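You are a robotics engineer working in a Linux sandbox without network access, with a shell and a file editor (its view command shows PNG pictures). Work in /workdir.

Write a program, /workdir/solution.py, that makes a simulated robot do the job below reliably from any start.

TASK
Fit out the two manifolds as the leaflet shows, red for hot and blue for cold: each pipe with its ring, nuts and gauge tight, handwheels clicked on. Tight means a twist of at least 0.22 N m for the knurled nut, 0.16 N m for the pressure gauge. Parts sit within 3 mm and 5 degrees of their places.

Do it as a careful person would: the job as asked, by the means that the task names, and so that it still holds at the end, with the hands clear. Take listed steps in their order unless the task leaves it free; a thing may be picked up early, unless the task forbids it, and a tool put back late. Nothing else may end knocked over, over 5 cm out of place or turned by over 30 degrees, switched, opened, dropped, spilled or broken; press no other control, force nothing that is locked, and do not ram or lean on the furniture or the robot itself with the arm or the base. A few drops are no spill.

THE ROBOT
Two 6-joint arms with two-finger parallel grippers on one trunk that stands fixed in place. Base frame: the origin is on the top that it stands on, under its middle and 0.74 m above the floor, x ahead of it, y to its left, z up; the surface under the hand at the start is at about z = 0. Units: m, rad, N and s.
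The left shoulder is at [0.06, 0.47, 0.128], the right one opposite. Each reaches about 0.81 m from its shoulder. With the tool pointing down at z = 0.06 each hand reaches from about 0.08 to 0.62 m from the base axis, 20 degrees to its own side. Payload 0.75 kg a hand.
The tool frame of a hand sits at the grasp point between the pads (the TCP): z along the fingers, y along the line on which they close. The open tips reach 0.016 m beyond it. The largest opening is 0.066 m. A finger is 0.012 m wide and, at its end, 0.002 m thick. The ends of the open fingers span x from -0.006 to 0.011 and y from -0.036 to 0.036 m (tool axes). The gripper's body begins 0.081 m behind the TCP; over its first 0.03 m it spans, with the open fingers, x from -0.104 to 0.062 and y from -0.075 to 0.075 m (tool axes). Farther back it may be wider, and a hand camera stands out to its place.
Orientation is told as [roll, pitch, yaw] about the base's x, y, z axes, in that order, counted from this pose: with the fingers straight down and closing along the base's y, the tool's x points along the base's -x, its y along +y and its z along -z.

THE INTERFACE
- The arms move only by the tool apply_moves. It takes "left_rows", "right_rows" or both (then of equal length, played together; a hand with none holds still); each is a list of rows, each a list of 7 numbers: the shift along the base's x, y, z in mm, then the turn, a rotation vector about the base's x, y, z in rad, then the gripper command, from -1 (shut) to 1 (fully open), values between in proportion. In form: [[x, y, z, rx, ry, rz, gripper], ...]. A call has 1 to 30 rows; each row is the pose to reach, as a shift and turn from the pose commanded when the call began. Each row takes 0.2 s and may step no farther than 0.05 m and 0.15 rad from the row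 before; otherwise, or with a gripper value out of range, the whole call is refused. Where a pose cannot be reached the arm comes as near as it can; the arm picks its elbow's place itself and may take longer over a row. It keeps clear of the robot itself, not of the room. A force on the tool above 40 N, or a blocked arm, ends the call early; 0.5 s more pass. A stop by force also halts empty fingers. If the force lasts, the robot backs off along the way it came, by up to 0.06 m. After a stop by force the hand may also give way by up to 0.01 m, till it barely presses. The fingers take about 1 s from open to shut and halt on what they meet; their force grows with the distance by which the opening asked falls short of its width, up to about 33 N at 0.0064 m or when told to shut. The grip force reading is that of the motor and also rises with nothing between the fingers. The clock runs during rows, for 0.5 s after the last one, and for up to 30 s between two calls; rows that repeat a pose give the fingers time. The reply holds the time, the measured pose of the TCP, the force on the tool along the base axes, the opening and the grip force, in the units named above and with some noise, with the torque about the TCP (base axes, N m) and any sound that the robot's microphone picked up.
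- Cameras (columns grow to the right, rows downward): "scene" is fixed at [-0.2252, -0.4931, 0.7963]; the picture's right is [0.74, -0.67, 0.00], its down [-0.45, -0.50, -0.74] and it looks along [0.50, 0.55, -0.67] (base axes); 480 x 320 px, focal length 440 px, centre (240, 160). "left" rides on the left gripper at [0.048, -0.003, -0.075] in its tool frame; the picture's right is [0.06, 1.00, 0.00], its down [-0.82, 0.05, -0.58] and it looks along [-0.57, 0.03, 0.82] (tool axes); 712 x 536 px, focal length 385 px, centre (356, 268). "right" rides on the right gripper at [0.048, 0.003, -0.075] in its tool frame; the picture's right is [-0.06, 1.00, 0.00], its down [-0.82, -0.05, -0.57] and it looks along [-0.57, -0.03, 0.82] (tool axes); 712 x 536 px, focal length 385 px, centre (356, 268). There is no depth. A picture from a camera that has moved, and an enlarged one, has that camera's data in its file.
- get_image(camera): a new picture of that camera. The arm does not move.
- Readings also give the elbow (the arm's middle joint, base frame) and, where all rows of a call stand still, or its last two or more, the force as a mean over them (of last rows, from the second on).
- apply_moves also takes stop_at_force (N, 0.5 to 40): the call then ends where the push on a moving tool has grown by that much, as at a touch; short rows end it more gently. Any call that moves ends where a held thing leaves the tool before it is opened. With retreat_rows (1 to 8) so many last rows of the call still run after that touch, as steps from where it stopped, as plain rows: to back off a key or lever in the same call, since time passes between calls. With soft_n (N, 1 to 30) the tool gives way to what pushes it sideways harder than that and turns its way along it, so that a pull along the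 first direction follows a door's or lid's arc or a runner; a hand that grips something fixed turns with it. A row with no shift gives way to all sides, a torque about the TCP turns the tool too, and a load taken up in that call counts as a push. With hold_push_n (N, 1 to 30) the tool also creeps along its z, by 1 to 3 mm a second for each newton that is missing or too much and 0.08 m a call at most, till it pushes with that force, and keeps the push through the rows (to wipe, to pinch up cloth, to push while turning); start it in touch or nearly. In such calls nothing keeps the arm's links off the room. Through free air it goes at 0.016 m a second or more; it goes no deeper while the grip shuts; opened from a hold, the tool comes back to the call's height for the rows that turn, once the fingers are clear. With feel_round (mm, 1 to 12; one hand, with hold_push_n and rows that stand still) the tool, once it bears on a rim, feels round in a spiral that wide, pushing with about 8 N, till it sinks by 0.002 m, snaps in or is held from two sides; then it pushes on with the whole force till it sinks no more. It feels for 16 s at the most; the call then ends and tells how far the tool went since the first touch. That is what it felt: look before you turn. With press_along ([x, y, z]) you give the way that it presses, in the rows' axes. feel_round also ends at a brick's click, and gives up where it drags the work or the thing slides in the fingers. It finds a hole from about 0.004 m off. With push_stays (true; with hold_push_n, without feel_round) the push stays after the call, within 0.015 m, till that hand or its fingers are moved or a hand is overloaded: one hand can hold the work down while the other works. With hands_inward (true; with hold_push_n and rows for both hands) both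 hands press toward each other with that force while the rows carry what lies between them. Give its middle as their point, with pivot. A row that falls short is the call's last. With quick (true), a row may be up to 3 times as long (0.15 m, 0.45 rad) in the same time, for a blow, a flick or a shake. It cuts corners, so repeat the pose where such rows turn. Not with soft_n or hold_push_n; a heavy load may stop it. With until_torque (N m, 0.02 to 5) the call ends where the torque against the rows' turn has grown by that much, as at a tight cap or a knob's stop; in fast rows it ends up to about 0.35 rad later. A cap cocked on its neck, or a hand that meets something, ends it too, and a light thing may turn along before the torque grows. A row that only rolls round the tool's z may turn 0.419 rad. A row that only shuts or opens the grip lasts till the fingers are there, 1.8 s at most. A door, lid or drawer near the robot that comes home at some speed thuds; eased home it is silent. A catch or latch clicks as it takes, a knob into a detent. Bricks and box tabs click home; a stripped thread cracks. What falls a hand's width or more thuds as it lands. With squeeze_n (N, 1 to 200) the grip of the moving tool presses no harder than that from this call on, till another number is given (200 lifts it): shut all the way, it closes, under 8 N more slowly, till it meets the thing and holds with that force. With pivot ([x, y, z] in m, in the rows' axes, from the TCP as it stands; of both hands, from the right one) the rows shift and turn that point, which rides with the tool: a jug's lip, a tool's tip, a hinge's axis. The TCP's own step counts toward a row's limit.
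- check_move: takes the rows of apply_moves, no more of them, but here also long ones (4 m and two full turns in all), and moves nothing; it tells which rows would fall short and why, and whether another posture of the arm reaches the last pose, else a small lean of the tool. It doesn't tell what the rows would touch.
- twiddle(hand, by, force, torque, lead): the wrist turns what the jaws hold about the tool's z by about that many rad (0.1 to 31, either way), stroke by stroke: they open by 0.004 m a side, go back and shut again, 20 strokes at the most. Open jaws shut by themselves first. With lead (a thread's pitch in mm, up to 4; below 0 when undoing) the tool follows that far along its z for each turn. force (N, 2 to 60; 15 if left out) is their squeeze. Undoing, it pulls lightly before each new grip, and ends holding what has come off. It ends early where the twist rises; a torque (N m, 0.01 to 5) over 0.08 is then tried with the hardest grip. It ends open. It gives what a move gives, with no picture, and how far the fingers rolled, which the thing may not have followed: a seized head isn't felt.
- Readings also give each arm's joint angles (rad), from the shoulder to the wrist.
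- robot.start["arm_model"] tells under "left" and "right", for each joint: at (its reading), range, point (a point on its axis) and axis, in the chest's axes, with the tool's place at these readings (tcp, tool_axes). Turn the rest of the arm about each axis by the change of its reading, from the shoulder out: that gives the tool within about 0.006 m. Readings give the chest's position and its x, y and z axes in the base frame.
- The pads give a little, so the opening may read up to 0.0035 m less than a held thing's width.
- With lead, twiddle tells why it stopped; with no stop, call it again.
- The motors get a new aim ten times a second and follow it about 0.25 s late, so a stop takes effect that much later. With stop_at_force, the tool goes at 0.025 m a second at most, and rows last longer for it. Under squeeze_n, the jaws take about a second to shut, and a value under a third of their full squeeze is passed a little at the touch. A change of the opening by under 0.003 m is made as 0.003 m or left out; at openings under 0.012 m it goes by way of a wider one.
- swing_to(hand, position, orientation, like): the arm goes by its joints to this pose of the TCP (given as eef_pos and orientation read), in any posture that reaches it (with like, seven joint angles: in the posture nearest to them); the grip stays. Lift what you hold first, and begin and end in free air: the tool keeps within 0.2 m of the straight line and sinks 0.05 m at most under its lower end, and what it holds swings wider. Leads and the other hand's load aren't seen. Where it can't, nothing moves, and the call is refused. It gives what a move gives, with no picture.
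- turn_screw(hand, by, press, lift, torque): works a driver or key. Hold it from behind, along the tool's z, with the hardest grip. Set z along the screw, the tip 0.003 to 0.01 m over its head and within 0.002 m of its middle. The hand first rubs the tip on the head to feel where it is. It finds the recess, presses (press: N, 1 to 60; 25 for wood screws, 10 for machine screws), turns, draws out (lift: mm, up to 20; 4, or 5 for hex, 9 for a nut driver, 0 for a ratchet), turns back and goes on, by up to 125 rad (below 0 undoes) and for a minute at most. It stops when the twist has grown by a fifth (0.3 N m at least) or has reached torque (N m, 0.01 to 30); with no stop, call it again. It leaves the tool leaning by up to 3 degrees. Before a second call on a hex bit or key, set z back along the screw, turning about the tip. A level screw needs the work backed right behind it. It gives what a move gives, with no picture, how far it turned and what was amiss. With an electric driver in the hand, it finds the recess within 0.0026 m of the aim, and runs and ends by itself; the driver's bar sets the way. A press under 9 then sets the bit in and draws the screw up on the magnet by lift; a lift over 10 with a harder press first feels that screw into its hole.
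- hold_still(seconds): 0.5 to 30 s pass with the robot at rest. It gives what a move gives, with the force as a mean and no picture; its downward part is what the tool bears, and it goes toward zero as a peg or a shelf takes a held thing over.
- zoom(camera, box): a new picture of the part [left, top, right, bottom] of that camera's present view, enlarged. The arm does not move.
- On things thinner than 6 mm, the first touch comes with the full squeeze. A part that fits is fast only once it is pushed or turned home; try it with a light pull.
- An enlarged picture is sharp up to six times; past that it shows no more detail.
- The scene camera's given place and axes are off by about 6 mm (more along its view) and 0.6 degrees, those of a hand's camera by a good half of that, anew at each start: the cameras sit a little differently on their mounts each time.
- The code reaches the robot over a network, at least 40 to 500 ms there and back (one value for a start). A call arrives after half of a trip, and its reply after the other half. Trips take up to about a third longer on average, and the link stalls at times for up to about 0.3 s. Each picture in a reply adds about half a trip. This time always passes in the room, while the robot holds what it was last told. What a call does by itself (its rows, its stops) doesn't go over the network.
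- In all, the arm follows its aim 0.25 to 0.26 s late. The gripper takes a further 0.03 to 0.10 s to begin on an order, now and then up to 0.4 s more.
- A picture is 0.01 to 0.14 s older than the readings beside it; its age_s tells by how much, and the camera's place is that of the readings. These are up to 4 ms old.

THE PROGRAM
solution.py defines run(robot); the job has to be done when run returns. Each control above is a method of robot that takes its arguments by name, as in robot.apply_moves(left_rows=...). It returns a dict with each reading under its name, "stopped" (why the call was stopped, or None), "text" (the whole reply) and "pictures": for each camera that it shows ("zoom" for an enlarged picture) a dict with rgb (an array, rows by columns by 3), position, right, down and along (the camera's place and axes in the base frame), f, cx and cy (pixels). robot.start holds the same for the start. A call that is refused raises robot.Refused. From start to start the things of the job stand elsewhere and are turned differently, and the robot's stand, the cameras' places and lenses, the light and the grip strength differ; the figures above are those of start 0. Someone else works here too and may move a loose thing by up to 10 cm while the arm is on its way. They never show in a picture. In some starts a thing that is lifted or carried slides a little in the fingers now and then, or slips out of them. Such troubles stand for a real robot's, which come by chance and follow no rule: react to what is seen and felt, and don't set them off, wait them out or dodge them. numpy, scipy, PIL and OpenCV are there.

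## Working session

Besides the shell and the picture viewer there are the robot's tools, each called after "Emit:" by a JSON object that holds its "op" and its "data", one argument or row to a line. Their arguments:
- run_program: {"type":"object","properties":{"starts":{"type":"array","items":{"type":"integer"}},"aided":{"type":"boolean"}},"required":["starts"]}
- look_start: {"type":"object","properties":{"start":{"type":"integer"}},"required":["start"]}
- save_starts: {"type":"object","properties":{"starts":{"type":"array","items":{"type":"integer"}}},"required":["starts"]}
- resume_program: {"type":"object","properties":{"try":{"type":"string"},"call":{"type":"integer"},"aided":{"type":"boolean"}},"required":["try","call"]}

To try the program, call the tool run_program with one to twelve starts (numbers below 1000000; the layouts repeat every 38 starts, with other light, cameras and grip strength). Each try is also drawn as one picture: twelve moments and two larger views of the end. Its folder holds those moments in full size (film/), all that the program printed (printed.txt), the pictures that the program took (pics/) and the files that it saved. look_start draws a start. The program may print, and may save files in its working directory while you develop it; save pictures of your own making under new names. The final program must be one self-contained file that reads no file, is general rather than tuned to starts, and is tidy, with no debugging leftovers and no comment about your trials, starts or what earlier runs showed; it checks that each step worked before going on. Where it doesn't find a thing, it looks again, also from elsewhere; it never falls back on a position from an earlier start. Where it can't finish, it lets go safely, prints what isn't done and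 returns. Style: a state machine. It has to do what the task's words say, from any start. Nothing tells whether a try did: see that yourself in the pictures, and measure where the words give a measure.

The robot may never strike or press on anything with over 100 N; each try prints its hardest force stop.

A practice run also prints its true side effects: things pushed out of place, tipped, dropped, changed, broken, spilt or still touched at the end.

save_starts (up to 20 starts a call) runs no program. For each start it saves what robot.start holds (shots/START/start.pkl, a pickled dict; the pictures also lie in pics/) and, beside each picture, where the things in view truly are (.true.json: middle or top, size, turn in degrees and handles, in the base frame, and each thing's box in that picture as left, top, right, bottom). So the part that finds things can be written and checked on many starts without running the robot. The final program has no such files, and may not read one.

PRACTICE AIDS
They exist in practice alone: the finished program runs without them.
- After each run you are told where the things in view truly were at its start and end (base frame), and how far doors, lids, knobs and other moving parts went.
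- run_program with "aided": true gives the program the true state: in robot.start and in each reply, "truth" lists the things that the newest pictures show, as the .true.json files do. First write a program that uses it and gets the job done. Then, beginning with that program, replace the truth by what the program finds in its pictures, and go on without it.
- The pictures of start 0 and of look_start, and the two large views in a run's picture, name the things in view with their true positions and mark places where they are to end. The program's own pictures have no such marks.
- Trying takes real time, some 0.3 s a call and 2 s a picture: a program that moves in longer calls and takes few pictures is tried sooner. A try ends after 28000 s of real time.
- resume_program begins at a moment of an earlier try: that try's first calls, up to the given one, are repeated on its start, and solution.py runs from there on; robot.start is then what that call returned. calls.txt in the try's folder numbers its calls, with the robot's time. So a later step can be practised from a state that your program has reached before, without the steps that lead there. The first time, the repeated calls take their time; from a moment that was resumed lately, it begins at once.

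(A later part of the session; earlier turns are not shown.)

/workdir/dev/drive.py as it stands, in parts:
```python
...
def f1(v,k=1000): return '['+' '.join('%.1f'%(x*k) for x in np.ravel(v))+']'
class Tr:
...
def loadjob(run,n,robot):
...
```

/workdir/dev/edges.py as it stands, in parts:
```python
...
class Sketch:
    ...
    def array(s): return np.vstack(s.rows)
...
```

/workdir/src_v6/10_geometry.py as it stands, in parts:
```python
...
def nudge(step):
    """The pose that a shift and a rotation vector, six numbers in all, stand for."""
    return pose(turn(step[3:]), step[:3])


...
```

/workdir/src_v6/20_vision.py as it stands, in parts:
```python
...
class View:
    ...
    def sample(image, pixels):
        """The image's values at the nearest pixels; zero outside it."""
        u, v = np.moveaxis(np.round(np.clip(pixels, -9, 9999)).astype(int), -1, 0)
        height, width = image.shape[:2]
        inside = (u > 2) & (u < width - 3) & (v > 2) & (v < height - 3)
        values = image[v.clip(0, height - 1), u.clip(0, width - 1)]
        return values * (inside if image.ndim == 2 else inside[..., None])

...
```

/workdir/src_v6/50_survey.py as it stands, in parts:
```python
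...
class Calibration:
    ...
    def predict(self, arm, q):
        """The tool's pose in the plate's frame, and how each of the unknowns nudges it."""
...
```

Emit:
{"op": "run_program", "data": {
  "starts": [38,40,41,43,17,68,69,73,75,74],
  "aided": true
}}

```text
start 38: the program ran to its end; ended at 1113 s after 297 calls; force stops 0; side effects: none; picture: runs/036_start38/film.png
truly, at the start (base frame, m): pipe stub middle [0.265, 0.315, 0.044], turned -90.0 degrees; copper ring middle [0.214, 0.367, 0.005], turned -176.0 degrees; pipe stub middle [0.385, 0.315, 0.044], turned -90.0 degrees; copper ring middle [0.262, 0.271, 0.005], turned -174.0 degrees; pipe stub middle [0.445, 0.315, 0.044], turned -90.0 degrees; copper ring middle [0.099, 0.284, 0.005], turned 104.0 degrees; pipe stub middle [0.325, 0.315, 0.044], turned -90.0 degrees; copper ring middle [0.499, 0.126, 0.005], turned -166.0 degrees; knurled nut middle [0.114, -0.122, 0.013], turned -5.0 degrees; knurled nut middle [0.167, -0.053, 0.013], turned -20.0 degrees; valve handwheel middle [0.143, 0.104, 0.01], turned 97.0 degrees; valve handwheel middle [0.451, 0.021, 0.01], turned -101.0 degrees; pressure gauge middle [0.312, -0.114, 0.019], turned 99.0 degrees; cable entry middle [0.225, -0.41, 0.017], turned -90.0 degrees; subpanel cover middle [0.403, -0.46, 0.016], turned -180.0 degrees; breaker schedule card middle [0.622, -0.405, 0.059], turned -90.0 degrees
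truly, at the end (base frame, m): copper ring middle [0.361, 0.056, 0.085], turned 94.0 degrees; pipe stub middle [0.361, 0.056, 0.1], turned -90.0 degrees; copper ring middle [0.262, 0.271, 0.005], turned -174.0 degrees; pipe stub middle [0.269, 0.055, 0.1], turned -165.0 degrees; copper ring middle [0.094, 0.34, 0.005], turned 106.0 degrees; pipe stub middle [0.328, 0.192, 0.02], turned 173.0 degrees; copper ring middle [0.499, 0.126, 0.005], turned -166.0 degrees; knurled nut middle [0.114, -0.122, 0.013], turned -5.0 degrees; knurled nut middle [0.409, -0.127, 0.013], turned -133.0 degrees; knurled nut middle [0.167, -0.053, 0.013], turned -20.0 degrees; valve handwheel middle [0.143, 0.104, 0.01], turned 97.0 degrees; valve handwheel middle [0.451, 0.021, 0.01], turned -101.0 degrees; pressure gauge middle [0.312, -0.114, 0.019], turned 99.0 degrees; cable entry middle [0.225, -0.41, 0.017], turned -90.0 degrees; subpanel cover middle [0.403, -0.46, 0.016], turned -180.0 degrees; cable entry middle [0.225, -0.34, 0.017], turned -90.0 degrees
CRASH TypeError("'NoneType' object is not subscriptable")
t 1113.3 calls 297 left 6 undone 6 38:aim:thing left the tool (forced)|45:check>search|87:choose>search|154:aim:thing left the tool (forced)|161:check>search|187:choose>search|200:choose>search

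start 40: the program ran to its end; ended at 1557 s after 750 calls; force stops 0; side effects: man nut3 was dropped, not set down; man nut1 was dropped, not set down; man gauge was dropped, not set down; picture: runs/036_start40/film.png
truly, at the start (base frame, m): pipe stub middle [0.265, 0.415, 0.044], turned -90.0 degrees; copper ring middle [0.247, 0.501, 0.005], turned -136.0 degrees; pipe stub middle [0.385, 0.415, 0.044], turned -90.0 degrees; pipe stub middle [0.445, 0.415, 0.044], turned -90.0 degrees; copper ring middle [0.191, 0.244, 0.005], turned 40.0 degrees; pipe stub middle [0.325, 0.415, 0.044], turned -90.0 degrees; copper ring middle [0.507, 0.374, 0.005], turned 42.0 degrees; knurled nut middle [0.409, -0.103, 0.013], turned -6.0 degrees; knurled nut middle [0.293, -0.212, 0.013], turned 169.0 degrees; knurled nut middle [0.157, 0.139, 0.013], turned 88.0 degrees; knurled nut middle [0.346, -0.058, 0.013], turned -94.0 degrees; valve handwheel middle [0.113, -0.008, 0.01], turned -122.0 degrees; valve handwheel middle [0.437, 0.158, 0.01], turned -161.0 degrees; pressure gauge middle [0.494, -0.135, 0.019], turned -63.0 degrees; cable entry middle [0.225, -0.31, 0.017], turned -90.0 degrees; subpanel cover middle [0.403, -0.36, 0.016], turned -180.0 degrees
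truly, at the end (base frame, m): pipe stub middle [0.339, 0.274, 0.022], turned 8.0 degrees; pipe stub middle [0.361, 0.155, 0.1], turned 118.0 degrees; pipe stub middle [0.269, 0.155, 0.1], turned -120.0 degrees; copper ring middle [0.191, 0.244, 0.005], turned 40.0 degrees; pipe stub middle [0.316, 0.211, 0.02], turned -1.0 degrees; knurled nut middle [0.349, -0.16, 0.013], turned -67.0 degrees; knurled nut middle [0.269, 0.155, 0.082], turned -148.0 degrees; knurled nut middle [0.468, 0.0, 0.017], turned -153.0 degrees; knurled nut middle [0.361, 0.155, 0.082], turned 155.0 degrees; valve handwheel middle [0.361, 0.29, 0.09], turned -8.0 degrees; valve handwheel middle [0.435, 0.044, 0.01], turned 121.0 degrees; pressure gauge middle [0.269, 0.075, 0.087], turned -105.0 degrees; subpanel cover middle [0.403, -0.36, 0.016], turned -180.0 degrees; cable entry middle [0.225, -0.31, 0.017], turned -90.0 degrees; cable entry middle [0.225, -0.24, 0.017], turned -90.0 degrees; breaker schedule card middle [0.622, -0.305, 0.059], turned -90.0 degrees
Not done: red pipe on the hot manifold
Not done: ring on the hot manifold
Not done: nut on the hot manifold
Not done: blue pipe on the cold manifold
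Not done: ring on the cold manifold
Not done: nut on the cold manifold
Not done: blue handwheel on the cold manifold
t 1556.7 calls 750 left 0 undone 7 42:aim:thing left the tool (forced)|49:check>search|92:approach>search|160:aim:thing left the tool (forced)|167:check>search|191:choose>search|195:choose>search|199:choose>search|203:choose>search|207:choose>search|211:choose>search|215:choose>search|219:choose>search|223:choose>search|227:choose>search|231:choose>search|235:choose>search|239:choose>search|293:aim:thing left the tool (forced)|382:aim:thing left the tool (forced)|420:insert:the part did not go in|424:aim:the pipe does not show|42

start 41: the program ran to its end; ended at 1782 s after 734 calls; force stops 0; side effects: none; picture: runs/036_start41/film.png
truly, at the start (base frame, m): pipe stub middle [0.265, 0.315, 0.044], turned -90.0 degrees; copper ring middle [0.493, 0.488, 0.005], turned -6.0 degrees; pipe stub middle [0.385, 0.315, 0.044], turned -90.0 degrees; copper ring middle [0.44, 0.143, 0.005], turned -88.0 degrees; pipe stub middle [0.445, 0.315, 0.044], turned -90.0 degrees; copper ring middle [0.234, 0.425, 0.005], turned 79.0 degrees; pipe stub middle [0.325, 0.315, 0.044], turned -90.0 degrees; copper ring middle [0.486, 0.03, 0.005], turned -68.0 degrees; knurled nut middle [0.257, -0.12, 0.013], turned 165.0 degrees; knurled nut middle [0.119, -0.149, 0.013], turned -10.0 degrees; knurled nut middle [0.235, -0.276, 0.013], turned -104.0 degrees; knurled nut middle [0.479, -0.04, 0.013], turned 43.0 degrees; valve handwheel middle [0.124, 0.094, 0.01], turned 47.0 degrees; valve handwheel middle [0.161, -0.272, 0.01], turned 142.0 degrees; pressure gauge middle [0.332, -0.161, 0.019], turned -64.0 degrees; cable entry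 middle [0.225, -0.41, 0.017], turned -90.0 degrees
truly, at the end (base frame, m): pipe stub middle [0.361, 0.055, 0.1], turned -89.0 degrees; pipe stub middle [0.269, 0.055, 0.1], turned -150.0 degrees; pipe stub middle [0.144, 0.585, 0.008], turned 163.0 degrees; copper ring middle [0.486, 0.03, 0.005], turned -68.0 degrees; knurled nut middle [0.361, 0.055, 0.082], turned -24.0 degrees; knurled nut middle [0.495, -0.3, 0.017], turned 25.0 degrees; knurled nut middle [0.233, -0.1, 0.013], turned -72.0 degrees; knurled nut middle [0.269, 0.055, 0.082], turned 16.0 degrees; valve handwheel middle [0.361, 0.19, 0.09], turned -73.0 degrees; valve handwheel middle [0.269, 0.19, 0.09], turned 110.0 degrees; pressure gauge middle [0.269, -0.025, 0.087], turned -5.0 degrees; subpanel cover middle [0.403, -0.46, 0.016], turned 180.0 degrees; cable entry middle [0.225, -0.34, 0.017], turned -90.0 degrees; breaker schedule card middle [0.622, -0.405, 0.059], turned -90.0 degrees
Not done: red pipe on the hot manifold
Not done: ring on the hot manifold
Not done: nut on the hot manifold
Not done: blue pipe on the cold manifold
Not done: ring on the cold manifold
Not done: nut on the cold manifold
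t 1782.5 calls 734 left 0 undone 6 39:aim:thing left the tool (forced)|46:check>search|72:choose>search|79:approach>search|147:aim:thing left the tool (forced)|187:approach>search|234:aim:thing left the tool (forced)|262:choose>search|266:choose>search|270:choose>search|274:choose>search|278:choose>search|282:choose>search|286:choose>search|290:choose>search|294:choose>search|298:choose>search|349:aim:thing left the tool (forced)|447:carry>set_down|449:set_down:thing left the tool (forced)|545:aim:thing left the tool (forced)|552

start 43: the program ran to its end; ended at 851 s after 450 calls; force stops 0; side effects: none; picture: runs/036_start43/film.png
truly, at the start (base frame, m): pipe stub middle [0.265, 0.465, 0.044], turned -90.0 degrees; copper ring middle [0.612, 0.457, 0.005], turned 78.0 degrees; pipe stub middle [0.385, 0.465, 0.044], turned -90.0 degrees; copper ring middle [0.477, 0.343, 0.005], turned -64.0 degrees; pipe stub middle [0.445, 0.465, 0.044], turned -90.0 degrees; copper ring middle [0.309, 0.591, 0.005], turned 80.0 degrees; pipe stub middle [0.325, 0.465, 0.044], turned -90.0 degrees; copper ring middle [0.348, 0.637, 0.005], turned -135.0 degrees; knurled nut middle [0.288, 0.033, 0.013], turned -104.0 degrees; knurled nut middle [0.095, -0.035, 0.013], turned -66.0 degrees; knurled nut middle [0.577, -0.082, 0.013], turned 0.0 degrees; knurled nut middle [0.142, 0.17, 0.013], turned 178.0 degrees; valve handwheel middle [0.065, 0.102, 0.01], turned -104.0 degrees; valve handwheel middle [0.287, -0.08, 0.01], turned -30.0 degrees; pressure gauge middle [0.433, -0.127, 0.019], turned 7.0 degrees; subpanel cover middle [0.403, -0.31, 0.016], turned -180.0 degrees
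truly, at the end (base frame, m): pipe stub middle [0.361, 0.205, 0.1], turned -119.0 degrees; pipe stub middle [0.361, 0.27, 0.1], turned -150.0 degrees; copper ring middle [0.269, 0.206, 0.085], turned 85.0 degrees; pipe stub middle [0.269, 0.206, 0.1], turned -155.0 degrees; pipe stub middle [0.269, 0.27, 0.1], turned 44.0 degrees; knurled nut middle [0.361, 0.205, 0.082], turned -111.0 degrees; knurled nut middle [0.479, 0.102, 0.017], turned -65.0 degrees; knurled nut middle [0.361, 0.27, 0.082], turned 37.0 degrees; knurled nut middle [0.369, -0.124, 0.017], turned 100.0 degrees; valve handwheel middle [0.065, 0.102, 0.01], turned -104.0 degrees; valve handwheel middle [0.287, -0.08, 0.01], turned -30.0 degrees; pressure gauge middle [0.433, -0.127, 0.019], turned 7.0 degrees; leaflet middle [0.649, 0.199, 0.133], turned -91.0 degrees; subpanel cover middle [0.403, -0.31, 0.016], turned -180.0 degrees; cable entry middle [0.225, -0.26, 0.017], turned -90.0 degrees; cable entry middle [0.225, -0.19, 0.017], turned -90.0 degrees
CRASH TypeError("'NoneType' object is not subscriptable")
t 851.5 calls 450 left 5 undone 0 38:aim:thing left the tool (forced)|96:aim:thing left the tool (forced)|103:check>search|138:aim:thing left the tool (forced)|193:aim:thing left the tool (forced)|266:aim:thing left the tool (forced)|353:aim:thing left the tool (forced)|371:carry>set_down

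start 17: the program ran to its end; ended at 1355 s after 979 calls; force stops 0; side effects: none; picture: runs/036_start17/film.png
truly, at the start (base frame, m): pipe stub middle [0.265, 0.365, 0.044], turned -90.0 degrees; copper ring middle [0.496, 0.235, 0.005], turned -150.0 degrees; pipe stub middle [0.385, 0.365, 0.044], turned -90.0 degrees; pipe stub middle [0.445, 0.365, 0.044], turned -90.0 degrees; copper ring middle [0.51, 0.305, 0.005], turned -138.0 degrees; pipe stub middle [0.325, 0.365, 0.044], turned -90.0 degrees; knurled nut middle [0.426, -0.182, 0.013], turned -2.0 degrees; knurled nut middle [0.485, 0.115, 0.013], turned -173.0 degrees; knurled nut middle [0.144, 0.231, 0.013], turned 28.0 degrees; knurled nut middle [0.167, -0.013, 0.013], turned -95.0 degrees; valve handwheel middle [0.353, -0.205, 0.01], turned 163.0 degrees; valve handwheel middle [0.484, 0.052, 0.01], turned 117.0 degrees; pressure gauge middle [0.174, -0.114, 0.019], turned -94.0 degrees; neutral bar middle [0.225, -0.465, 0.012], turned 0.0 degrees; cable entry middle [0.225, -0.36, 0.017], turned -90.0 degrees; subpanel cover middle [0.403, -0.41, 0.016], turned -180.0 degrees
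truly, at the end (base frame, m): pipe stub middle [0.361, 0.106, 0.1], turned -122.0 degrees; pipe stub middle [0.361, 0.171, 0.1], turned -120.0 degrees; pipe stub middle [0.269, 0.106, 0.1], turned -150.0 degrees; pipe stub middle [0.269, 0.17, 0.1], turned -94.0 degrees; knurled nut middle [0.269, 0.17, 0.082], turned 20.0 degrees; knurled nut middle [0.269, 0.105, 0.082], turned 33.0 degrees; knurled nut middle [0.361, 0.105, 0.082], turned 169.0 degrees; knurled nut middle [0.361, 0.17, 0.082], turned -139.0 degrees; valve handwheel middle [0.361, 0.24, 0.09], turned -156.0 degrees; valve handwheel middle [0.269, 0.24, 0.09], turned 82.0 degrees; pressure gauge middle [0.269, 0.025, 0.087], turned 6.0 degrees; subpanel cover middle [0.403, -0.41, 0.016], turned -180.0 degrees; neutral bar middle [0.225, -0.465, 0.012], turned 0.0 degrees; cable entry middle [0.225, -0.36, 0.017], turned -90.0 degrees; cable entry middle [0.225, -0.29, 0.017], turned -90.0 degrees; breaker schedule card middle [0.622, -0.355, 0.059], turned -90.0 degrees
t 1355.2 calls 979 left 0 undone 0 78:insert:the part did not go in|82:aim>carry|143:insert:the part did not go in|147:aim>carry|232:aim>carry|360:tighten:it is not tight|391:aim:the pipe does not show|470:tighten:it is not tight|556:tighten:it is not tight|593:tighten:it is not tight|630:carry>set_down|644:aim:the pipe does not show|648:aim:the pipe does not show|669:insert:the part did not go in|709:tighten:it is not tight|764:tighten:it is not tight|798:carry>set_down|943:tighten:it is not tight

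start 68: the program ran to its end; ended at 1455 s after 663 calls; force stops 0; side effects: none; picture: runs/036_start68/film.png
truly, at the start (base frame, m): pipe stub middle [0.265, 0.365, 0.044], turned -90.0 degrees; pipe stub middle [0.385, 0.365, 0.044], turned -90.0 degrees; copper ring middle [0.549, 0.37, 0.005], turned 155.0 degrees; pipe stub middle [0.445, 0.365, 0.044], turned -90.0 degrees; copper ring middle [0.49, 0.294, 0.005], turned -157.0 degrees; pipe stub middle [0.325, 0.365, 0.044], turned -90.0 degrees; copper ring middle [0.466, 0.245, 0.005], turned -159.0 degrees; knurled nut middle [0.171, 0.108, 0.013], turned -123.0 degrees; knurled nut middle [0.355, -0.061, 0.013], turned -91.0 degrees; knurled nut middle [0.415, -0.102, 0.013], turned 112.0 degrees; knurled nut middle [0.132, -0.216, 0.013], turned -167.0 degrees; valve handwheel middle [0.132, -0.124, 0.01], turned 60.0 degrees; valve handwheel middle [0.456, 0.026, 0.01], turned 123.0 degrees; pressure gauge middle [0.439, 0.134, 0.019], turned 169.0 degrees; neutral bar middle [0.225, -0.465, 0.012], turned 0.0 degrees; subpanel cover middle [0.403, -0.41, 0.016], turned -180.0 degrees
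truly, at the end (base frame, m): pipe stub middle [0.361, 0.17, 0.1], turned -134.0 degrees; pipe stub middle [0.361, 0.105, 0.1], turned -121.0 degrees; pipe stub middle [0.27, 0.105, 0.1], turned -135.0 degrees; pipe stub middle [0.269, 0.17, 0.1], turned -135.0 degrees; knurled nut middle [0.361, 0.105, 0.082], turned 109.0 degrees; knurled nut middle [0.361, 0.17, 0.082], turned -172.0 degrees; knurled nut middle [0.415, -0.102, 0.013], turned 112.0 degrees; knurled nut middle [0.269, 0.105, 0.082], turned -70.0 degrees; valve handwheel middle [0.361, 0.24, 0.09], turned 121.0 degrees; valve handwheel middle [0.269, 0.24, 0.09], turned 108.0 degrees; pressure gauge middle [0.269, 0.025, 0.087], turned 27.0 degrees; subpanel cover middle [0.403, -0.41, 0.016], turned -180.0 degrees; neutral bar middle [0.225, -0.465, 0.012], turned 0.0 degrees; cable entry middle [0.225, -0.29, 0.017], turned -90.0 degrees; breaker schedule card middle [0.622, -0.355, 0.059], turned -90.0 degrees; leaflet middle [0.654, -0.68, 0.133], turned -90.0 degrees
Not done: ring on the cold manifold
Not done: nut on the cold manifold
t 1455.2 calls 663 left 0 undone 2 193:approach>search|221:choose>search

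start 69: the program ran to its end; ended at 1148 s after 640 calls; force stops 0; side effects: none; picture: runs/036_start69/film.png
truly, at the start (base frame, m): pipe stub middle [0.265, 0.365, 0.044], turned -90.0 degrees; copper ring middle [0.138, 0.108, 0.005], turned 152.0 degrees; pipe stub middle [0.385, 0.365, 0.044], turned -90.0 degrees; copper ring middle [0.19, 0.34, 0.005], turned 103.0 degrees; pipe stub middle [0.445, 0.365, 0.044], turned -90.0 degrees; copper ring middle [0.382, 0.485, 0.005], turned -84.0 degrees; pipe stub middle [0.325, 0.365, 0.044], turned -90.0 degrees; copper ring middle [0.527, 0.436, 0.005], turned -17.0 degrees; knurled nut middle [0.327, -0.075, 0.013], turned -26.0 degrees; knurled nut middle [0.436, 0.092, 0.013], turned 11.0 degrees; valve handwheel middle [0.397, -0.197, 0.01], turned 78.0 degrees; valve handwheel middle [0.457, 0.167, 0.01], turned 119.0 degrees; pressure gauge middle [0.496, 0.019, 0.019], turned 149.0 degrees; subpanel cover middle [0.403, -0.41, 0.016], turned -180.0 degrees; leaflet middle [0.654, 0.13, 0.133], turned -90.0 degrees; breaker schedule card middle [0.622, -0.355, 0.059], turned -90.0 degrees
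truly, at the end (base frame, m): pipe stub middle [0.361, 0.105, 0.1], turned -105.0 degrees; pipe stub middle [0.361, 0.17, 0.1], turned -135.0 degrees; pipe stub middle [0.269, 0.17, 0.1], turned -136.0 degrees; pipe stub middle [0.269, 0.105, 0.1], turned -135.0 degrees; knurled nut middle [0.361, 0.105, 0.082], turned -150.0 degrees; knurled nut middle [0.361, 0.17, 0.082], turned -78.0 degrees; knurled nut middle [0.269, 0.105, 0.082], turned -6.0 degrees; knurled nut middle [0.269, 0.17, 0.082], turned 22.0 degrees; valve handwheel middle [0.361, 0.24, 0.09], turned 98.0 degrees; valve handwheel middle [0.269, 0.24, 0.09], turned 59.0 degrees; pressure gauge middle [0.269, 0.025, 0.087], turned 114.0 degrees; subpanel cover middle [0.403, -0.41, 0.016], turned -180.0 degrees; breaker schedule card middle [0.622, -0.355, 0.059], turned -90.0 degrees
t 1147.5 calls 640 left 0 undone 0 350:tighten:it is not tight|529:carry>set_down

start 73: the program ran to its end; ended at 1234 s after 623 calls; force stops 0; side effects: none; picture: runs/036_start73/film.png
truly, at the start (base frame, m): pipe stub middle [0.265, 0.365, 0.044], turned -90.0 degrees; copper ring middle [0.302, 0.456, 0.005], turned 46.0 degrees; pipe stub middle [0.385, 0.365, 0.044], turned -90.0 degrees; copper ring middle [0.501, 0.214, 0.005], turned 95.0 degrees; pipe stub middle [0.445, 0.365, 0.044], turned -90.0 degrees; copper ring middle [0.101, 0.302, 0.005], turned 163.0 degrees; pipe stub middle [0.325, 0.365, 0.044], turned -90.0 degrees; knurled nut middle [0.281, -0.139, 0.013], turned 111.0 degrees; knurled nut middle [0.367, -0.095, 0.013], turned -95.0 degrees; knurled nut middle [0.367, -0.197, 0.013], turned 23.0 degrees; knurled nut middle [0.131, 0.059, 0.013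], turned 134.0 degrees; valve handwheel middle [0.486, 0.11, 0.01], turned 78.0 degrees; pressure gauge middle [0.182, -0.189, 0.019], turned -74.0 degrees; neutral bar middle [0.225, -0.465, 0.012], turned 0.0 degrees; cable entry middle [0.225, -0.36, 0.017], turned -90.0 degrees; subpanel cover middle [0.403, -0.41, 0.016], turned -180.0 degrees
truly, at the end (base frame, m): pipe stub middle [0.361, 0.105, 0.1], turned -105.0 degrees; pipe stub middle [0.361, 0.17, 0.1], turned -132.0 degrees; pipe stub middle [0.269, 0.17, 0.1], turned -134.0 degrees; pipe stub middle [0.269, 0.106, 0.1], turned -131.0 degrees; knurled nut middle [0.269, 0.105, 0.082], turned -152.0 degrees; knurled nut middle [0.361, 0.17, 0.082], turned 167.0 degrees; knurled nut middle [0.269, 0.17, 0.082], turned 106.0 degrees; knurled nut middle [0.361, 0.105, 0.082], turned 156.0 degrees; valve handwheel middle [0.361, 0.24, 0.09], turned 108.0 degrees; valve handwheel middle [0.269, 0.24, 0.09], turned -24.0 degrees; pressure gauge middle [0.269, 0.025, 0.087], turned 60.0 degrees; subpanel cover middle [0.403, -0.41, 0.016], turned -180.0 degrees; neutral bar middle [0.225, -0.465, 0.012], turned 0.0 degrees; cable entry middle [0.225, -0.36, 0.017], turned -90.0 degrees; cable entry middle [0.225, -0.29, 0.017], turned -90.0 degrees; breaker schedule card middle [0.622, -0.355, 0.059], turned -90.0 degrees
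t 1233.4 calls 623 left 0 undone 0 182:aim>carry|184:aim>carry|419:carry>set_down

start 75: the program ran to its end; ended at 1153 s after 671 calls; force stops 0; side effects: none; picture: runs/036_start75/film.png
truly, at the start (base frame, m): pipe stub middle [0.265, 0.315, 0.044], turned -90.0 degrees; copper ring middle [0.584, 0.35, 0.005], turned -141.0 degrees; pipe stub middle [0.385, 0.315, 0.044], turned -90.0 degrees; copper ring middle [0.36, 0.42, 0.005], turned -170.0 degrees; pipe stub middle [0.445, 0.315, 0.044], turned -90.0 degrees; copper ring middle [0.238, 0.462, 0.005], turned -164.0 degrees; pipe stub middle [0.325, 0.315, 0.044], turned -90.0 degrees; copper ring middle [0.446, 0.196, 0.005], turned -21.0 degrees; knurled nut middle [0.465, -0.017, 0.013], turned -106.0 degrees; knurled nut middle [0.278, -0.225, 0.013], turned -21.0 degrees; knurled nut middle [0.332, -0.156, 0.013], turned 22.0 degrees; knurled nut middle [0.506, 0.134, 0.013], turned -15.0 degrees; valve handwheel middle [0.16, -0.248, 0.01], turned -11.0 degrees; valve handwheel middle [0.417, -0.191, 0.01], turned -95.0 degrees; pressure gauge middle [0.207, -0.117, 0.019], turned -45.0 degrees; subpanel cover middle [0.403, -0.46, 0.016], turned -180.0 degrees
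truly, at the end (base frame, m): pipe stub middle [0.361, 0.121, 0.1], turned -121.0 degrees; pipe stub middle [0.361, 0.055, 0.1], turned -134.0 degrees; pipe stub middle [0.269, 0.12, 0.1], turned -129.0 degrees; pipe stub middle [0.269, 0.056, 0.1], turned -120.0 degrees; knurled nut middle [0.361, 0.12, 0.082], turned 144.0 degrees; knurled nut middle [0.269, 0.055, 0.082], turned 31.0 degrees; knurled nut middle [0.269, 0.12, 0.082], turned 40.0 degrees; knurled nut middle [0.361, 0.055, 0.082], turned 158.0 degrees; valve handwheel middle [0.361, 0.19, 0.09], turned 7.0 degrees; valve handwheel middle [0.269, 0.19, 0.09], turned 7.0 degrees; pressure gauge middle [0.269, -0.025, 0.087], turned 37.0 degrees; subpanel cover middle [0.403, -0.46, 0.016], turned -180.0 degrees; breaker schedule card middle [0.622, -0.405, 0.059], turned -90.0 degrees
t 1152.6 calls 671 left 0 undone 0 332:carry>set_down|428:carry>set_down|527:carry>set_down|570:carry>set_down

start 74: the program ran to its end; ended at 1452 s after 699 calls; force stops 0; side effects: none; picture: runs/036_start74/film.png
truly, at the start (base frame, m): pipe stub middle [0.265, 0.315, 0.044], turned -90.0 degrees; copper ring middle [0.209, 0.398, 0.005], turned -125.0 degrees; pipe stub middle [0.385, 0.315, 0.044], turned -90.0 degrees; copper ring middle [0.458, 0.03, 0.005], turned -65.0 degrees; pipe stub middle [0.445, 0.315, 0.044], turned -90.0 degrees; pipe stub middle [0.325, 0.315, 0.044], turned -90.0 degrees; copper ring middle [0.507, 0.14, 0.005], turned -146.0 degrees; knurled nut middle [0.051, -0.093, 0.013], turned 80.0 degrees; knurled nut middle [0.476, -0.025, 0.013], turned -156.0 degrees; knurled nut middle [0.314, -0.163, 0.013], turned -8.0 degrees; knurled nut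 middle [0.192, -0.244, 0.013], turned -72.0 degrees; valve handwheel middle [0.384, -0.23, 0.01], turned 20.0 degrees; valve handwheel middle [0.397, -0.145, 0.01], turned 54.0 degrees; pressure gauge middle [0.292, -0.136, 0.031], turned -153.0 degrees; cable entry middle [0.225, -0.34, 0.017], turned -90.0 degrees; leaflet middle [0.654, 0.08, 0.133], turned -90.0 degrees
truly, at the end (base frame, m): pipe stub middle [0.361, 0.055, 0.1], turned -119.0 degrees; pipe stub middle [0.361, 0.12, 0.1], turned -145.0 degrees; pipe stub middle [0.269, 0.055, 0.1], turned -135.0 degrees; pipe stub middle [0.269, 0.12, 0.1], turned -146.0 degrees; knurled nut middle [0.269, 0.12, 0.082], turned -142.0 degrees; knurled nut middle [0.361, 0.12, 0.082], turned 106.0 degrees; knurled nut middle [0.269, 0.055, 0.082], turned 103.0 degrees; knurled nut middle [0.361, 0.055, 0.082], turned 97.0 degrees; valve handwheel middle [0.361, 0.19, 0.09], turned 141.0 degrees; valve handwheel middle [0.269, 0.19, 0.09], turned 147.0 degrees; pressure gauge middle [0.269, -0.025, 0.087], turned -93.0 degrees; cable entry middle [0.225, -0.41, 0.017], turned -90.0 degrees; subpanel cover middle [0.403, -0.46, 0.016], turned -180.0 degrees; neutral bar middle [0.225, -0.515, 0.012], turned 0.0 degrees; cable entry middle [0.225, -0.34, 0.017], turned -90.0 degrees; breaker schedule card middle [0.622, -0.405, 0.059], turned -90.0 degrees
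t 1452.2 calls 699 left 0 undone 0 211:carry>set_down|359:carry>set_down|437:carry>set_down|515:approach>search|525:carry>set_down|567:carry>set_down|596:choose>search|615:carry>set_down|631:carry>set_down
```

```bash
cd /workdir; awk '$1+0>=185 && $1+0<=240 {p=1} $1+0>240 {p=0} p' runs/036_start68/trace.txt | cut -c1-200|head -60; grep -n "found ring" runs/036_start68/trace.txt; tail -25 runs/036_start43/trace.txt | cut -c1-200
```

```text
187 t360 RELEASE l 
189 t362 CHECK l 
   examine 191 ring s 0.75 moved [-0.4 -0.5 -0.3] T-me [0.3 0.6 0.8] tilt 0
191 t366 DONE l 
191 t366 CHOOSE l ring on the cold manifold
   left [466.0 104.9 4.5] tilt 0.00 q [-0.7 0.8 1.0 -0.0 1.3 0.1] crowd 10.1
191 t366 APPROACH l 
   examine 193 ring s 0.44 moved [-0.3 -0.9 0.4] T-me [-1.2 -0.2 0.1] tilt 0
   examine 193 ring s 0.44 moved [-0.3 -0.9 0.4] T-me [-1.2 -0.2 0.1] tilt 0
   examine 193 ring s 0.34 moved [1.0 2.8 -0.3] T-me [-2.5 -4.0 -5.9] tilt 0
   examine 193 ring s 0.31 moved [-0.7 0.6 -0.1] T-me [-0.7 -1.8 -6.1] tilt 0
   examine 193 ring s 0.40 moved [-2.0 -0.0 -0.5] T-me [0.6 -1.1 -2.6] tilt 0
   examine 193 ring s 0.40 moved [-1.4 -0.0 0.2] T-me [-0.0 -1.1 -3.3] tilt 0
   examine 193 ring s 0.34 moved [1.3 2.2 -0.3] T-me [-2.7 -3.3 -5.4] tilt 0
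   examine 193 ring s 0.36 moved [0.9 2.7 -0.3] T-me [-2.3 -3.8 -5.3] tilt 0
   examine 193 ring s 0.27 moved [0.1 0.2 0.1] T-me [-1.5 -1.3 -7.0] tilt 0
   examine 193 ring s 0.27 moved [1.3 3.4 -0.4] T-me [-2.8 -4.5 -6.5] tilt 0
   examine 193 ring s 0.28 moved [0.5 0.3 0.4] T-me [-2.0 -1.4 -7.4] tilt 0
   examine 193 ring s 0.26 moved [0.4 0.9 0.0] T-me [-1.8 -2.0 -7.0] tilt 0
193 t372 SEARCH l 
197 t386 SEARCH l 
201 t394 SEARCH l 
205 t407 SEARCH l 
209 t419 SEARCH l 
213 t441 SEARCH l 
217 t464 SEARCH l 
   found ring [270.6 303.3 4.5] lean 0.0 s 0.54
221 t480 CHOOSE l ring on the cold manifold
221 t480 SEARCH l 
225 t495 SEARCH l 
229 t501 SEARCH l 
233 t515 SEARCH l 
237 t524 SEARCH l 
9:   found ring [474.1 239.2 4.5] lean 0.0 s 0.90
10:   found ring [498.8 288.4 4.5] lean 0.0 s 0.86
11:   found ring [559.0 364.9 4.5] lean 0.0 s 0.85
20:   found ring [466.0 104.9 4.5] lean 0.0 s 0.75
156:   found ring [270.6 303.3 4.5] lean 0.0 s 0.54
   examine 446 nut s 0.45 moved [0.0 3.8 -0.4] T-me [-36.7 -50.1 62.1] tilt 0
   examine 446 nut s 0.52 moved [3.1 -1.1 -1.1] T-me [-42.7 -45.2 51.9] tilt 0
   examine 446 nut s 0.39 moved [4.0 -0.6 -1.2] T-me [-40.6 -45.7 50.6] tilt 0
   examine 446 nut s 0.10 moved [-0.5 -3.0 0.7] T-me [-30.2 -28.3 52.8] tilt 0
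   examine 446 nut s 0.21 moved [1.3 3.1 -0.8] T-me [-40.9 -34.4 50.6] tilt 0
   examine 446 nut s 0.36 moved [-1.2 1.5 0.8] T-me [-35.5 -41.8 48.7] tilt 0
   examine 446 nut s 0.36 moved [-2.0 0.9 0.4] T-me [-28.7 -36.2 53.1] tilt 0
   examine 446 nut s 0.38 moved [-5.4 -0.3 0.0] T-me [-43.3 -43.0 50.8] tilt 0
   examine 446 nut s 0.46 moved [2.2 2.4 -0.8] T-me [-36.8 -41.7 62.3] tilt 0
   examine 446 nut s 0.63 moved [2.4 4.7 -0.5] T-me [-39.1 -42.0 62.2] tilt 0
   examine 446 nut s 0.61 moved [2.7 -1.6 -0.5] T-me [-41.3 -38.7 63.4] tilt 0
   examine 446 nut s 0.36 moved [-3.0 -0.5 0.3] T-me [-35.6 -43.8 62.5] tilt 0
446 t838 GRASP l 
Traceback (most recent call last):
  File "/workdir/dev/drive.py", line 115, in drive
    job.run(getattr(job,state))
    ~~~~~~~^^^^^^^^^^^^^^^^^^^^
  File "/workdir/src/70_job.py", line 26, in run
    state = state()
  File "/workdir/dev/drive.py", line 74, in w
    if name=='grasp': Tr.say(f'   miss {f1(gap(s.goal,a.tool())[:3])} w {a.opening} hold {f1(s.hold[:3,3])}')
                                                                                             ~~~~~~^^^^^^
TypeError: 'NoneType' object is not subscriptable

cpu {'wake': 0, 'find_plate': 1, 'survey': 3, 'search': 31, 'choose': 16, 'approach': 48, 'grasp': 0, 'carry': 2, 'aim': 3, 'insert': 1, 'release': 0, 'check': 3, 'done': 0, 'screw': 0, 'tighten': 0, 
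```

```bash
cd /workdir; grep -v "CARRY\|RELEASE\|GRASP\|APPROACH\|DONE\|AIM \|INSERT" runs/036_start17/trace.txt | cut -c1-170 | sed -n 18,130p
```

```text
   found blue handwheel [491.3 46.2 9.5] lean 0.0 s 0.96
   found gauge [182.0 -117.2 19.0] lean 0.0 s 0.70
30 t55 CHOOSE r red pipe on the hot manifold
   left [273.3 361.9 44.0] tilt 0.00 q [-0.5 -0.2 2.4 0.0 1.0 -0.2] crowd 0.1
   examine 33 red pipe s 0.80 moved [-4.8 2.9 -0.1] T-me [5.7 -2.9 0.1] tilt 0
   miss [-1.0 -1.1 1.2] w 0.0142 hold [4.4 0.0 23.8]
   hold 40 share 0.90 shift [0.4 0.1 -2.4] turn 1.4 T-me [1.2 -0.8 -1.2] tilt 1
   entry [0.0 0.0 0.0] slack [-1.7 -0.3 -0.4] tilt 0.02 q5 -0.2
   foot [-1.3 -1.3 1.2] F 10.3
52 t91 CHECK l 
   examine 54 red pipe s 0.91 moved [-1.0 1.2 0.1] T-me [0.6 0.3 -0.1] tilt 0
54 t93 CHOOSE l red pipe on the hot manifold
   left [394.4 360.9 44.0] tilt 0.00 q [-0.3 0.1 2.0 0.0 1.0 -0.1] crowd 0.1
   examine 56 red pipe s 0.78 moved [-2.3 0.4 -0.2] T-me [0.4 1.0 0.2] tilt 0
   miss [0.1 -0.2 2.0] w 0.0142 hold [3.3 0.0 23.0]
   hold 61 share 0.88 shift [-0.5 -0.0 0.7] turn 0.7 T-me [0.9 -0.6 -1.3] tilt 0
   entry [0.0 0.0 0.0] slack [-0.5 -0.6 -0.1] tilt 0.02 q5 0.5
   !! HALT 78 the part did not go in
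   hold 82 share 0.97 shift [2.7 -0.0 -0.6] turn 11.8 T-me [0.7 -0.3 -0.4] tilt 13
   hold 84 share 0.97 shift [0.1 -0.0 -0.0] turn 0.2 T-me [0.1 -0.4 -0.2] tilt 0
   entry [0.0 0.0 0.0] slack [-1.5 0.3 -0.6] tilt 0.19 q5 -0.1
   foot [-0.5 -1.7 1.3] F 6.3
94 t144 CHECK l 
   examine 96 red pipe s 0.96 moved [-0.2 -0.3 -0.0] T-me [0.1 0.3 0.0] tilt 0
96 t146 CHOOSE l blue pipe on the cold manifold
   left [454.9 361.1 44.0] tilt 0.00 q [-0.3 0.3 1.7 0.0 1.1 -0.0] crowd 0.1
   examine 98 blue pipe s 0.89 moved [-1.8 -0.6 0.4] T-me [-1.3 2.1 -0.4] tilt 0
   miss [-0.7 -0.4 -0.2] w 0.0142 hold [4.3 0.0 25.2]
   hold 106 share 0.89 shift [-0.5 -0.1 -1.0] turn 0.5 T-me [0.1 -0.5 -1.7] tilt 0
   entry [0.0 0.0 0.0] slack [-0.2 -0.5 0.1] tilt 0.01 q5 -0.1
   foot [-0.8 -2.3 1.6] F 6.2
115 t173 CHECK l 
   examine 117 blue pipe s 0.95 moved [0.1 0.7 0.6] T-me [0.2 -0.8 -0.6] tilt 0
117 t175 CHOOSE l blue pipe on the cold manifold
   left [333.9 362.3 44.0] tilt 0.00 q [-0.4 -0.0 2.2 0.0 1.0 -0.1] crowd 0.1
   examine 119 blue pipe s 0.86 moved [0.4 -1.6 0.3] T-me [-1.7 2.3 -0.3] tilt 0
   miss [-0.6 -1.0 0.7] w 0.0142 hold [4.1 0.0 24.3]
   hold 125 share 0.86 shift [-1.3 -0.0 1.2] turn 0.3 T-me [0.0 -0.6 -1.4] tilt 0
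   entry [0.0 0.0 0.0] slack [0.3 -0.5 0.2] tilt 0.01 q5 0.0
   !! HALT 143 the part did not go in
   hold 147 share 0.95 shift [4.7 0.0 -1.5] turn 18.2 T-me [-0.3 -0.1 -0.4] tilt 19
   hold 149 share 0.97 shift [0.2 -0.0 -0.4] turn 0.1 T-me [0.8 -0.3 -1.2] tilt 1
   entry [0.0 0.0 0.0] slack [-0.3 -0.5 -0.9] tilt 0.31 q5 -0.6
   foot [1.1 -2.4 1.8] F 18.4
163 t233 CHECK l 
   examine 165 blue pipe s 0.94 moved [-0.9 -0.2 0.4] T-me [0.7 0.1 -0.4] tilt 0
165 t236 CHOOSE l ring on the hot manifold
   left [198.0 329.2 4.5] tilt 0.00 q [-0.8 -0.2 2.6 0.0 0.8 -1.0] crowd 0.4
   examine 167 ring s 0.96 moved [0.3 -4.1 -0.1] T-me [-3.1 5.5 0.6] tilt 0
   miss [0.1 -0.0 0.7] w 0.0211 hold [3.4 0.0 12.3]
   hold 172 share 0.93 shift [-0.7 0.0 -0.3] turn 0.0 T-me [-0.4 2.1 -0.8] tilt 1
   entry [-0.1 -1.0 0.4] slack [-1.7 1.9 -0.5] tilt 0.00 q5 -1.9
   foot [-0.9 1.0 1.0] F 13.8
191 t272 CHECK l 
   examine 193 ring s 0.88 moved [0.6 0.2 0.4] T-me [-0.2 0.4 0.1] tilt 0
193 t275 CHOOSE l ring on the hot manifold
   left [505.2 229.8 4.5] tilt 0.40 q [-0.6 0.5 1.7 0.3 0.7 -0.8] crowd 0.5
   examine 195 ring s 0.92 moved [1.4 0.5 -0.7] T-me [-3.1 1.1 1.2] tilt 0
   miss [0.2 -1.1 -0.3] w 0.0211 hold [4.5 0.0 14.3]
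   hold 200 share 0.47 shift [0.4 0.0 -1.4] turn 2.2 T-me [-0.7 0.7 0.4] tilt 1
   entry [0.6 -0.4 -0.1] slack [0.1 0.5 -0.1] tilt 0.36 q5 0.9
   foot [-0.4 -2.1 0.7] F 10.3
219 t319 CHECK l 
   examine 221 ring s 0.81 moved [0.3 1.9 -0.0] T-me [-0.4 -0.5 0.5] tilt 0
221 t323 CHOOSE l ring on the cold manifold
   left [519.8 299.5 4.5] tilt 0.40 q [-0.3 0.4 1.8 -0.3 0.6 -2.4] crowd 0.7
   examine 224 ring s 0.86 moved [4.3 -4.1 1.7] T-me [-6.1 6.2 -1.2] tilt 0
   miss [0.8 0.8 -0.2] w 0.0208 hold [1.5 -0.0 14.0]
   hold 232 share 0.69 shift [-5.1 0.2 -0.7] turn 0.1 T-me [-0.8 -0.9 -0.9] tilt 1
   hold 234 share 0.66 shift [0.0 0.0 -0.0] turn 0.0 T-me [0.1 -1.3 -1.0] tilt 1
   entry [0.3 1.1 0.1] slack [-1.4 -1.4 -0.1] tilt 0.40 q5 0.6
   foot [2.3 -1.5 -0.3] F 6.4
257 t382 CHECK l 
   examine 259 ring s 0.77 moved [-0.2 -0.4 0.3] T-me [0.3 -0.8 0.2] tilt 0
259 t385 CHOOSE l ring on the cold manifold
   left [508.5 166.6 4.5] tilt 0.40 q [-0.6 0.5 1.5 0.2 0.7 -0.5] crowd 1.6
   examine 261 ring s 0.92 moved [0.0 -0.4 -1.4] T-me [-0.6 0.4 1.9] tilt 0
   miss [1.9 0.5 -0.6] w 0.0211 hold [2.7 -0.0 14.6]
   hold 266 share 0.87 shift [-0.2 0.1 -0.9] turn 0.2 T-me [-0.3 0.6 -0.1] tilt 0
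   entry [-0.0 0.1 0.3] slack [-0.5 0.3 -0.8] tilt 0.39 q5 0.1
   foot [0.2 -2.2 1.2] F 11.7
279 t416 CHECK l 
   examine 281 ring s 0.82 moved [-0.2 1.6 1.4] T-me [0.3 -0.6 -0.9] tilt 0
281 t420 CHOOSE l nut on the hot manifold
   left [152.0 228.4 12.5] tilt 0.00 q [-1.2 -0.0 2.4 -0.0 0.8 0.4] crowd 0.1
   examine 283 nut s 0.90 moved [1.9 -1.6 0.7] T-me [-1.5 2.5 -0.2] tilt 0
   miss [0.4 -0.4 0.3] w 0.032 hold [3.1 0.0 8.7]
   hold 289 share 0.91 shift [-4.1 0.0 0.7] turn 0.2 T-me [-0.1 2.4 -0.4] tilt 0
   entry [0.3 -0.9 0.1] slack [-1.5 0.6 -0.5] tilt 0.01 q5 -1.9
   foot [-0.8 -0.9 0.7] F 16.8
302 t452 SCREW l 
   stroke to 2.71 w 0.0314 off [-1.9 -2.0 97.3]
   stroke to 2.71 w 0.0317 off [-1.8 -1.8 96.8]
   stroke to 2.70 w 0.0317 off [-0.2 -2.7 97.3]
   stroke to -2.02 w 0.0323 off [0.5 1.6 99.0]
   stroke to -1.33 w 0.0317 off [3.1 -0.0 98.9]
334 t506 TIGHTEN l 
 0.13 0.13 0.11 0.12 0.10 0.13 0.12 0.17 0.13 0.11 0.12 0.10 0.10 0.15 0.14 0.10 0.10 0.13   !! HALT 360 it is not tight
362 t530 SCREW l 
   stroke to -2.02 w 0.0317 off [-0.1 0.5 97.9]
   stroke to -1.55 w 0.0317 off [0.7 -0.2 97.7]
370 t543 TIGHTEN l 
382 t554 CHOOSE l nut on the hot manifold
   left [173.2 -16.6 12.5] tilt 0.00 q [-1.3 0.6 1.3 0.0 1.2 -0.8] crowd 0.2
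   examine 386 nut s 0.90 moved [-1.3 -0.7 0.6] T-me [1.9 2.3 -0.1] tilt 0
   miss [0.2 1.7 0.8] w 0.0317 hold [3.2 -0.0 8.2]
   hold 391 share 0.92 shift [-0.0 0.0 0.2] turn 0.3 T-me [-0.1 -1.3 -0.2] tilt 0
   !! HALT 391 the pipe does not show
   hold 395 share 0.97 shift [-0.0 -0.0 0.0] turn 0.1 T-me [-0.1 -0.2 -0.7] tilt 0
   entry [-0.0 1.1 0.0] slack [-0.9 0.0 -0.4] tilt 0.00 q5 0.2
   foot [-0.8 -2.6 0.7] F 13.6
407 t591 SCREW l 
   stroke to 2.70 w 0.0323 off [-0.8 -2.3 98.1]
```

```bash
cd /workdir/dev; cat > handeye.py <<'P'
"""handeye.py RUN.. : refits the left arm's calibration with a free mount nudge"""
from drive import *
class R: n=0
Tr.robot=R
for run in sys.argv[1:]:
    st=sorted(int(os.path.basename(p)[:4]) for p in glob.glob(f'/workdir/runs/{run}/states/*.pkl'))[-1]
    job,_=loadjob(run,st,R);c=job.calibration;a=job.arms[0];S=[s for s in c.sights if s[0] is a]
    def chi(d): return np.array([(m:=gap(c.predict(a,q)[0],seen@nudge(d)))@C@m for _,q,seen,C in S])
    c0=chi(np.zeros(6));d=np.zeros(6);sp=np.r_[c.spread,[.003]*3,[.02]*3]
    for it in range(4):
        v=np.r_[0,0,0,job.arms[0].errors,job.arms[1].errors,d];H=np.diag(sp**-2.);p=-v/sp**2
        for arm,q,seen,C in c.sights:
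            tool,J=c.predict(arm,q);J=np.c_[J,-np.eye(6)*(arm is a)];m=gap(tool,seen@nudge(d*(arm is a)))
            W=J.T@C/(1+m@C@m/40);H=H+W@J;p=p+W@m
        cov=np.linalg.inv(H);s=cov@p;c.place=c.place+s[:3];job.arms[0].errors=job.arms[0].errors+s[3:16];job.arms[1].errors=job.arms[1].errors+s[16:29];d=d+s[29:]
    m=a.camera.mount;print(run,len(S),'chi %.1f -> %.1f'%(np.median(c0),np.median(chi(d))),'d',f1(d),'sd',f1(np.sqrt(np.diag(cov))[29:]),'mount',f1(m[:3,3]),'f %.0f'%a.camera.sample.f)
P
python handeye.py 036_start17 036_start{68,69,73,75,74,40,41} 033_start{18,19,21,22,24,26,28} 031_start{3,5,9,14,20,27,29,32,33}
```

```text
036_start17 39 chi 7.2 -> 0.4 d [2.9 -0.4 1.6 -1.1 -0.8 -7.4] sd [0.2 0.2 1.2 0.7 0.8 19.0] mount [39.7 -4.6 -70.8] f 385
036_start68 73 chi 1.6 -> 0.6 d [0.1 -0.0 -0.2 -3.0 0.1 -1.9] sd [0.1 0.1 0.9 0.4 0.5 19.0] mount [47.7 -3.7 -74.3] f 385
036_start69 30 chi 1.8 -> 1.1 d [0.2 0.0 -0.1 -2.6 0.3 3.1] sd [0.2 0.2 1.3 0.8 0.8 19.0] mount [47.4 -7.7 -75.6] f 385
036_start73 33 chi 0.7 -> 0.4 d [0.2 -0.2 0.2 -0.2 1.4 0.0] sd [0.2 0.2 1.0 0.7 0.8 19.0] mount [49.2 -1.4 -83.3] f 385
036_start75 32 chi 1.3 -> 1.1 d [0.2 -0.0 0.1 -1.2 1.5 0.2] sd [0.2 0.2 1.5 0.8 0.8 19.0] mount [43.4 -2.5 -71.9] f 385
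036_start74 35 chi 1.3 -> 0.4 d [-0.2 -0.1 0.2 -2.6 -1.2 7.1] sd [0.2 0.1 1.1 0.6 0.7 19.0] mount [45.0 1.9 -70.8] f 385
036_start40 126 chi 2.2 -> 2.1 d [-0.2 -0.3 0.7 -2.0 -0.1 4.6] sd [0.1 0.1 0.5 0.3 0.4 19.0] mount [46.4 -1.5 -73.7] f 385
036_start41 103 chi 1.3 -> 0.7 d [0.1 -0.1 -0.6 -2.1 1.6 1.4] sd [0.1 0.1 0.7 0.3 0.4 19.0] mount [46.8 -3.0 -75.1] f 385
033_start18 35 chi 1.9 -> 0.3 d [0.1 0.1 -0.3 -4.0 0.5 6.1] sd [0.2 0.1 0.9 0.6 0.7 19.0] mount [50.4 -2.1 -76.1] f 385
033_start19 30 chi 0.7 -> 0.5 d [0.1 -0.2 0.3 -0.4 1.0 1.9] sd [0.2 0.2 1.3 0.7 0.8 19.0] mount [44.9 -2.7 -74.5] f 385
033_start21 37 chi 1.1 -> 0.8 d [0.3 -0.1 -0.7 -2.2 0.5 -0.2] sd [0.2 0.2 1.3 0.7 0.7 19.0] mount [42.3 -2.9 -69.5] f 385
033_start22 31 chi 0.9 -> 0.5 d [0.0 0.1 0.2 -2.1 -1.1 -0.2] sd [0.2 0.2 1.1 0.7 0.8 19.0] mount [45.3 -4.2 -73.0] f 385
033_start24 33 chi 5.9 -> 5.4 d [-0.2 0.0 0.1 -0.1 1.9 2.0] sd [0.2 0.2 1.1 0.7 0.8 19.0] mount [48.5 -6.4 -71.7] f 385
033_start26 31 chi 1.4 -> 0.7 d [0.1 -0.2 -0.7 -2.2 0.8 7.0] sd [0.2 0.2 1.3 0.7 0.8 19.0] mount [46.5 -2.5 -78.3] f 385
033_start28 34 chi 2.5 -> 1.0 d [0.1 0.0 -0.5 -4.8 0.1 4.7] sd [0.2 0.2 1.1 0.7 0.7 19.0] mount [46.6 -2.9 -75.9] f 385
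031_start3 32 chi 1.5 -> 0.4 d [-0.0 0.1 0.2 -3.5 -1.2 1.2] sd [0.2 0.2 1.2 0.7 0.8 19.0] mount [52.5 -4.4 -81.8] f 385
031_start5 34 chi 1.6 -> 0.7 d [0.2 0.0 -0.3 -3.2 0.8 -2.5] sd [0.2 0.1 0.9 0.7 0.7 19.0] mount [47.9 -4.4 -78.5] f 385
031_start9 32 chi 1.8 -> 0.8 d [0.1 0.2 -0.2 -3.8 -1.0 -1.0] sd [0.2 0.2 1.2 0.7 0.8 19.0] mount [49.5 -1.4 -78.1] f 385
031_start14 33 chi 1.9 -> 0.5 d [0.1 0.2 0.1 -4.0 1.5 -0.5] sd [0.2 0.2 1.2 0.7 0.8 19.0] mount [50.7 -7.5 -76.6] f 385
031_start20 38 chi 3.3 -> 1.0 d [-0.1 0.2 -0.5 -4.3 -1.1 -1.9] sd [0.2 0.1 1.0 0.6 0.6 19.0] mount [45.4 -0.9 -73.0] f 385
031_start27 36 chi 1.6 -> 0.3 d [0.2 -0.1 -0.4 -3.6 0.2 -1.7] sd [0.2 0.1 0.9 0.6 0.7 19.0] mount [47.8 -1.3 -71.7] f 385
031_start29 30 chi 2.6 -> 0.7 d [-0.1 -0.0 -0.1 -3.0 -4.0 3.1] sd [0.2 0.2 0.8 0.7 0.8 19.0] mount [49.2 -2.1 -79.8] f 385
031_start32 32 chi 0.8 -> 0.4 d [0.2 -0.1 -0.6 -1.8 0.9 -10.4] sd [0.2 0.2 1.1 0.7 0.7 19.0] mount [51.0 -5.3 -76.0] f 385
031_start33 32 chi 1.9 -> 1.7 d [-0.3 0.3 -0.2 -1.8 -0.6 -3.6] sd [0.2 0.2 1.2 0.7 0.8 19.0] mount [50.8 -3.8 -78.7] f 385
```

```bash
cd /workdir/dev; cat mountpic.py; cat mounts.py | head -30
```

```text
from drive import *
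ims=[]
for run in sys.argv[1:]:
    n,_,_,start=next(readlog(run));
    class R: pass
    R.start=start
    for side in ('left',):
        a=Arm(R,side);v=a.camera.sample;m=a.camera.mount;f=Tr.fits[-1]
        right, along = unit(np.array([0.06 * a.sign, 0.998, 0])), unit(np.array([-0.574, 0.0345 * a.sign, 0.818]))
        nom=pose(Rotation.from_matrix(np.array([right, np.cross(along, right), along]).T).as_matrix(),a.camera.given[:3,3])
        print(run,side,'shift',f1(m[:3,3]-nom[:3,3]),'turn',f1(gap(nom,m)[3:],57.3),'share %.2f'%f.share,'f',v.f)
        sh=Shape()
        for s in (1,-1):
            for e in (FINGER_TIP,FINGER_INNER,FINGER_OUTER):
                p,q=(e+Y*a.opening/2)*(1,s,1);sh.line(p,q,Y,LIGHT,14)
        v.free[:]=1;ims.append(show(v,[(sh,inverse(m))],.5)[130:])
sheet(ims[:4],2)
from drive import *
rows=[]
for path in sorted(glob.glob('/workdir/shots/*/start.pkl'),key=lambda p:int(p.split('/')[-2])):
    k=int(path.split('/')[-2])
    if len(sys.argv)>1 and k<int(sys.argv[1]): continue
    class R: pass
    R.start=pickle.load(open(path,'rb'))
    for side in ('left','right'):
        Tr.fits=[];t0=time.time();a=Arm(R,side);m=a.camera.mount;fs=[f.share for f in Tr.fits]
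        right, along = unit(np.array([0.06 * a.sign, 0.998, 0])), unit(np.array([-0.574, 0.0345 * a.sign, 0.818]))
        nom=pose(Rotation.from_matrix(np.array([right, np.cross(along, right), along]).T).as_matrix(),a.camera.given[:3,3])
        d=m[:3,3]-nom[:3,3];rows.append(np.r_[d*1000,gap(nom,m)[3:]*57.3,max(fs)])
        if max(fs)<.88 or abs(d).max()>.007 or fs[0]<max(fs)-.03: print(k,side,f1(d),f1(gap(nom,m)[3:],57.3),np.array(fs),'%.1fs'%(time.time()-t0))
rows=np.array(rows);print(len(rows),rows.mean(0),rows.std(0),rows[:,6].min())
```

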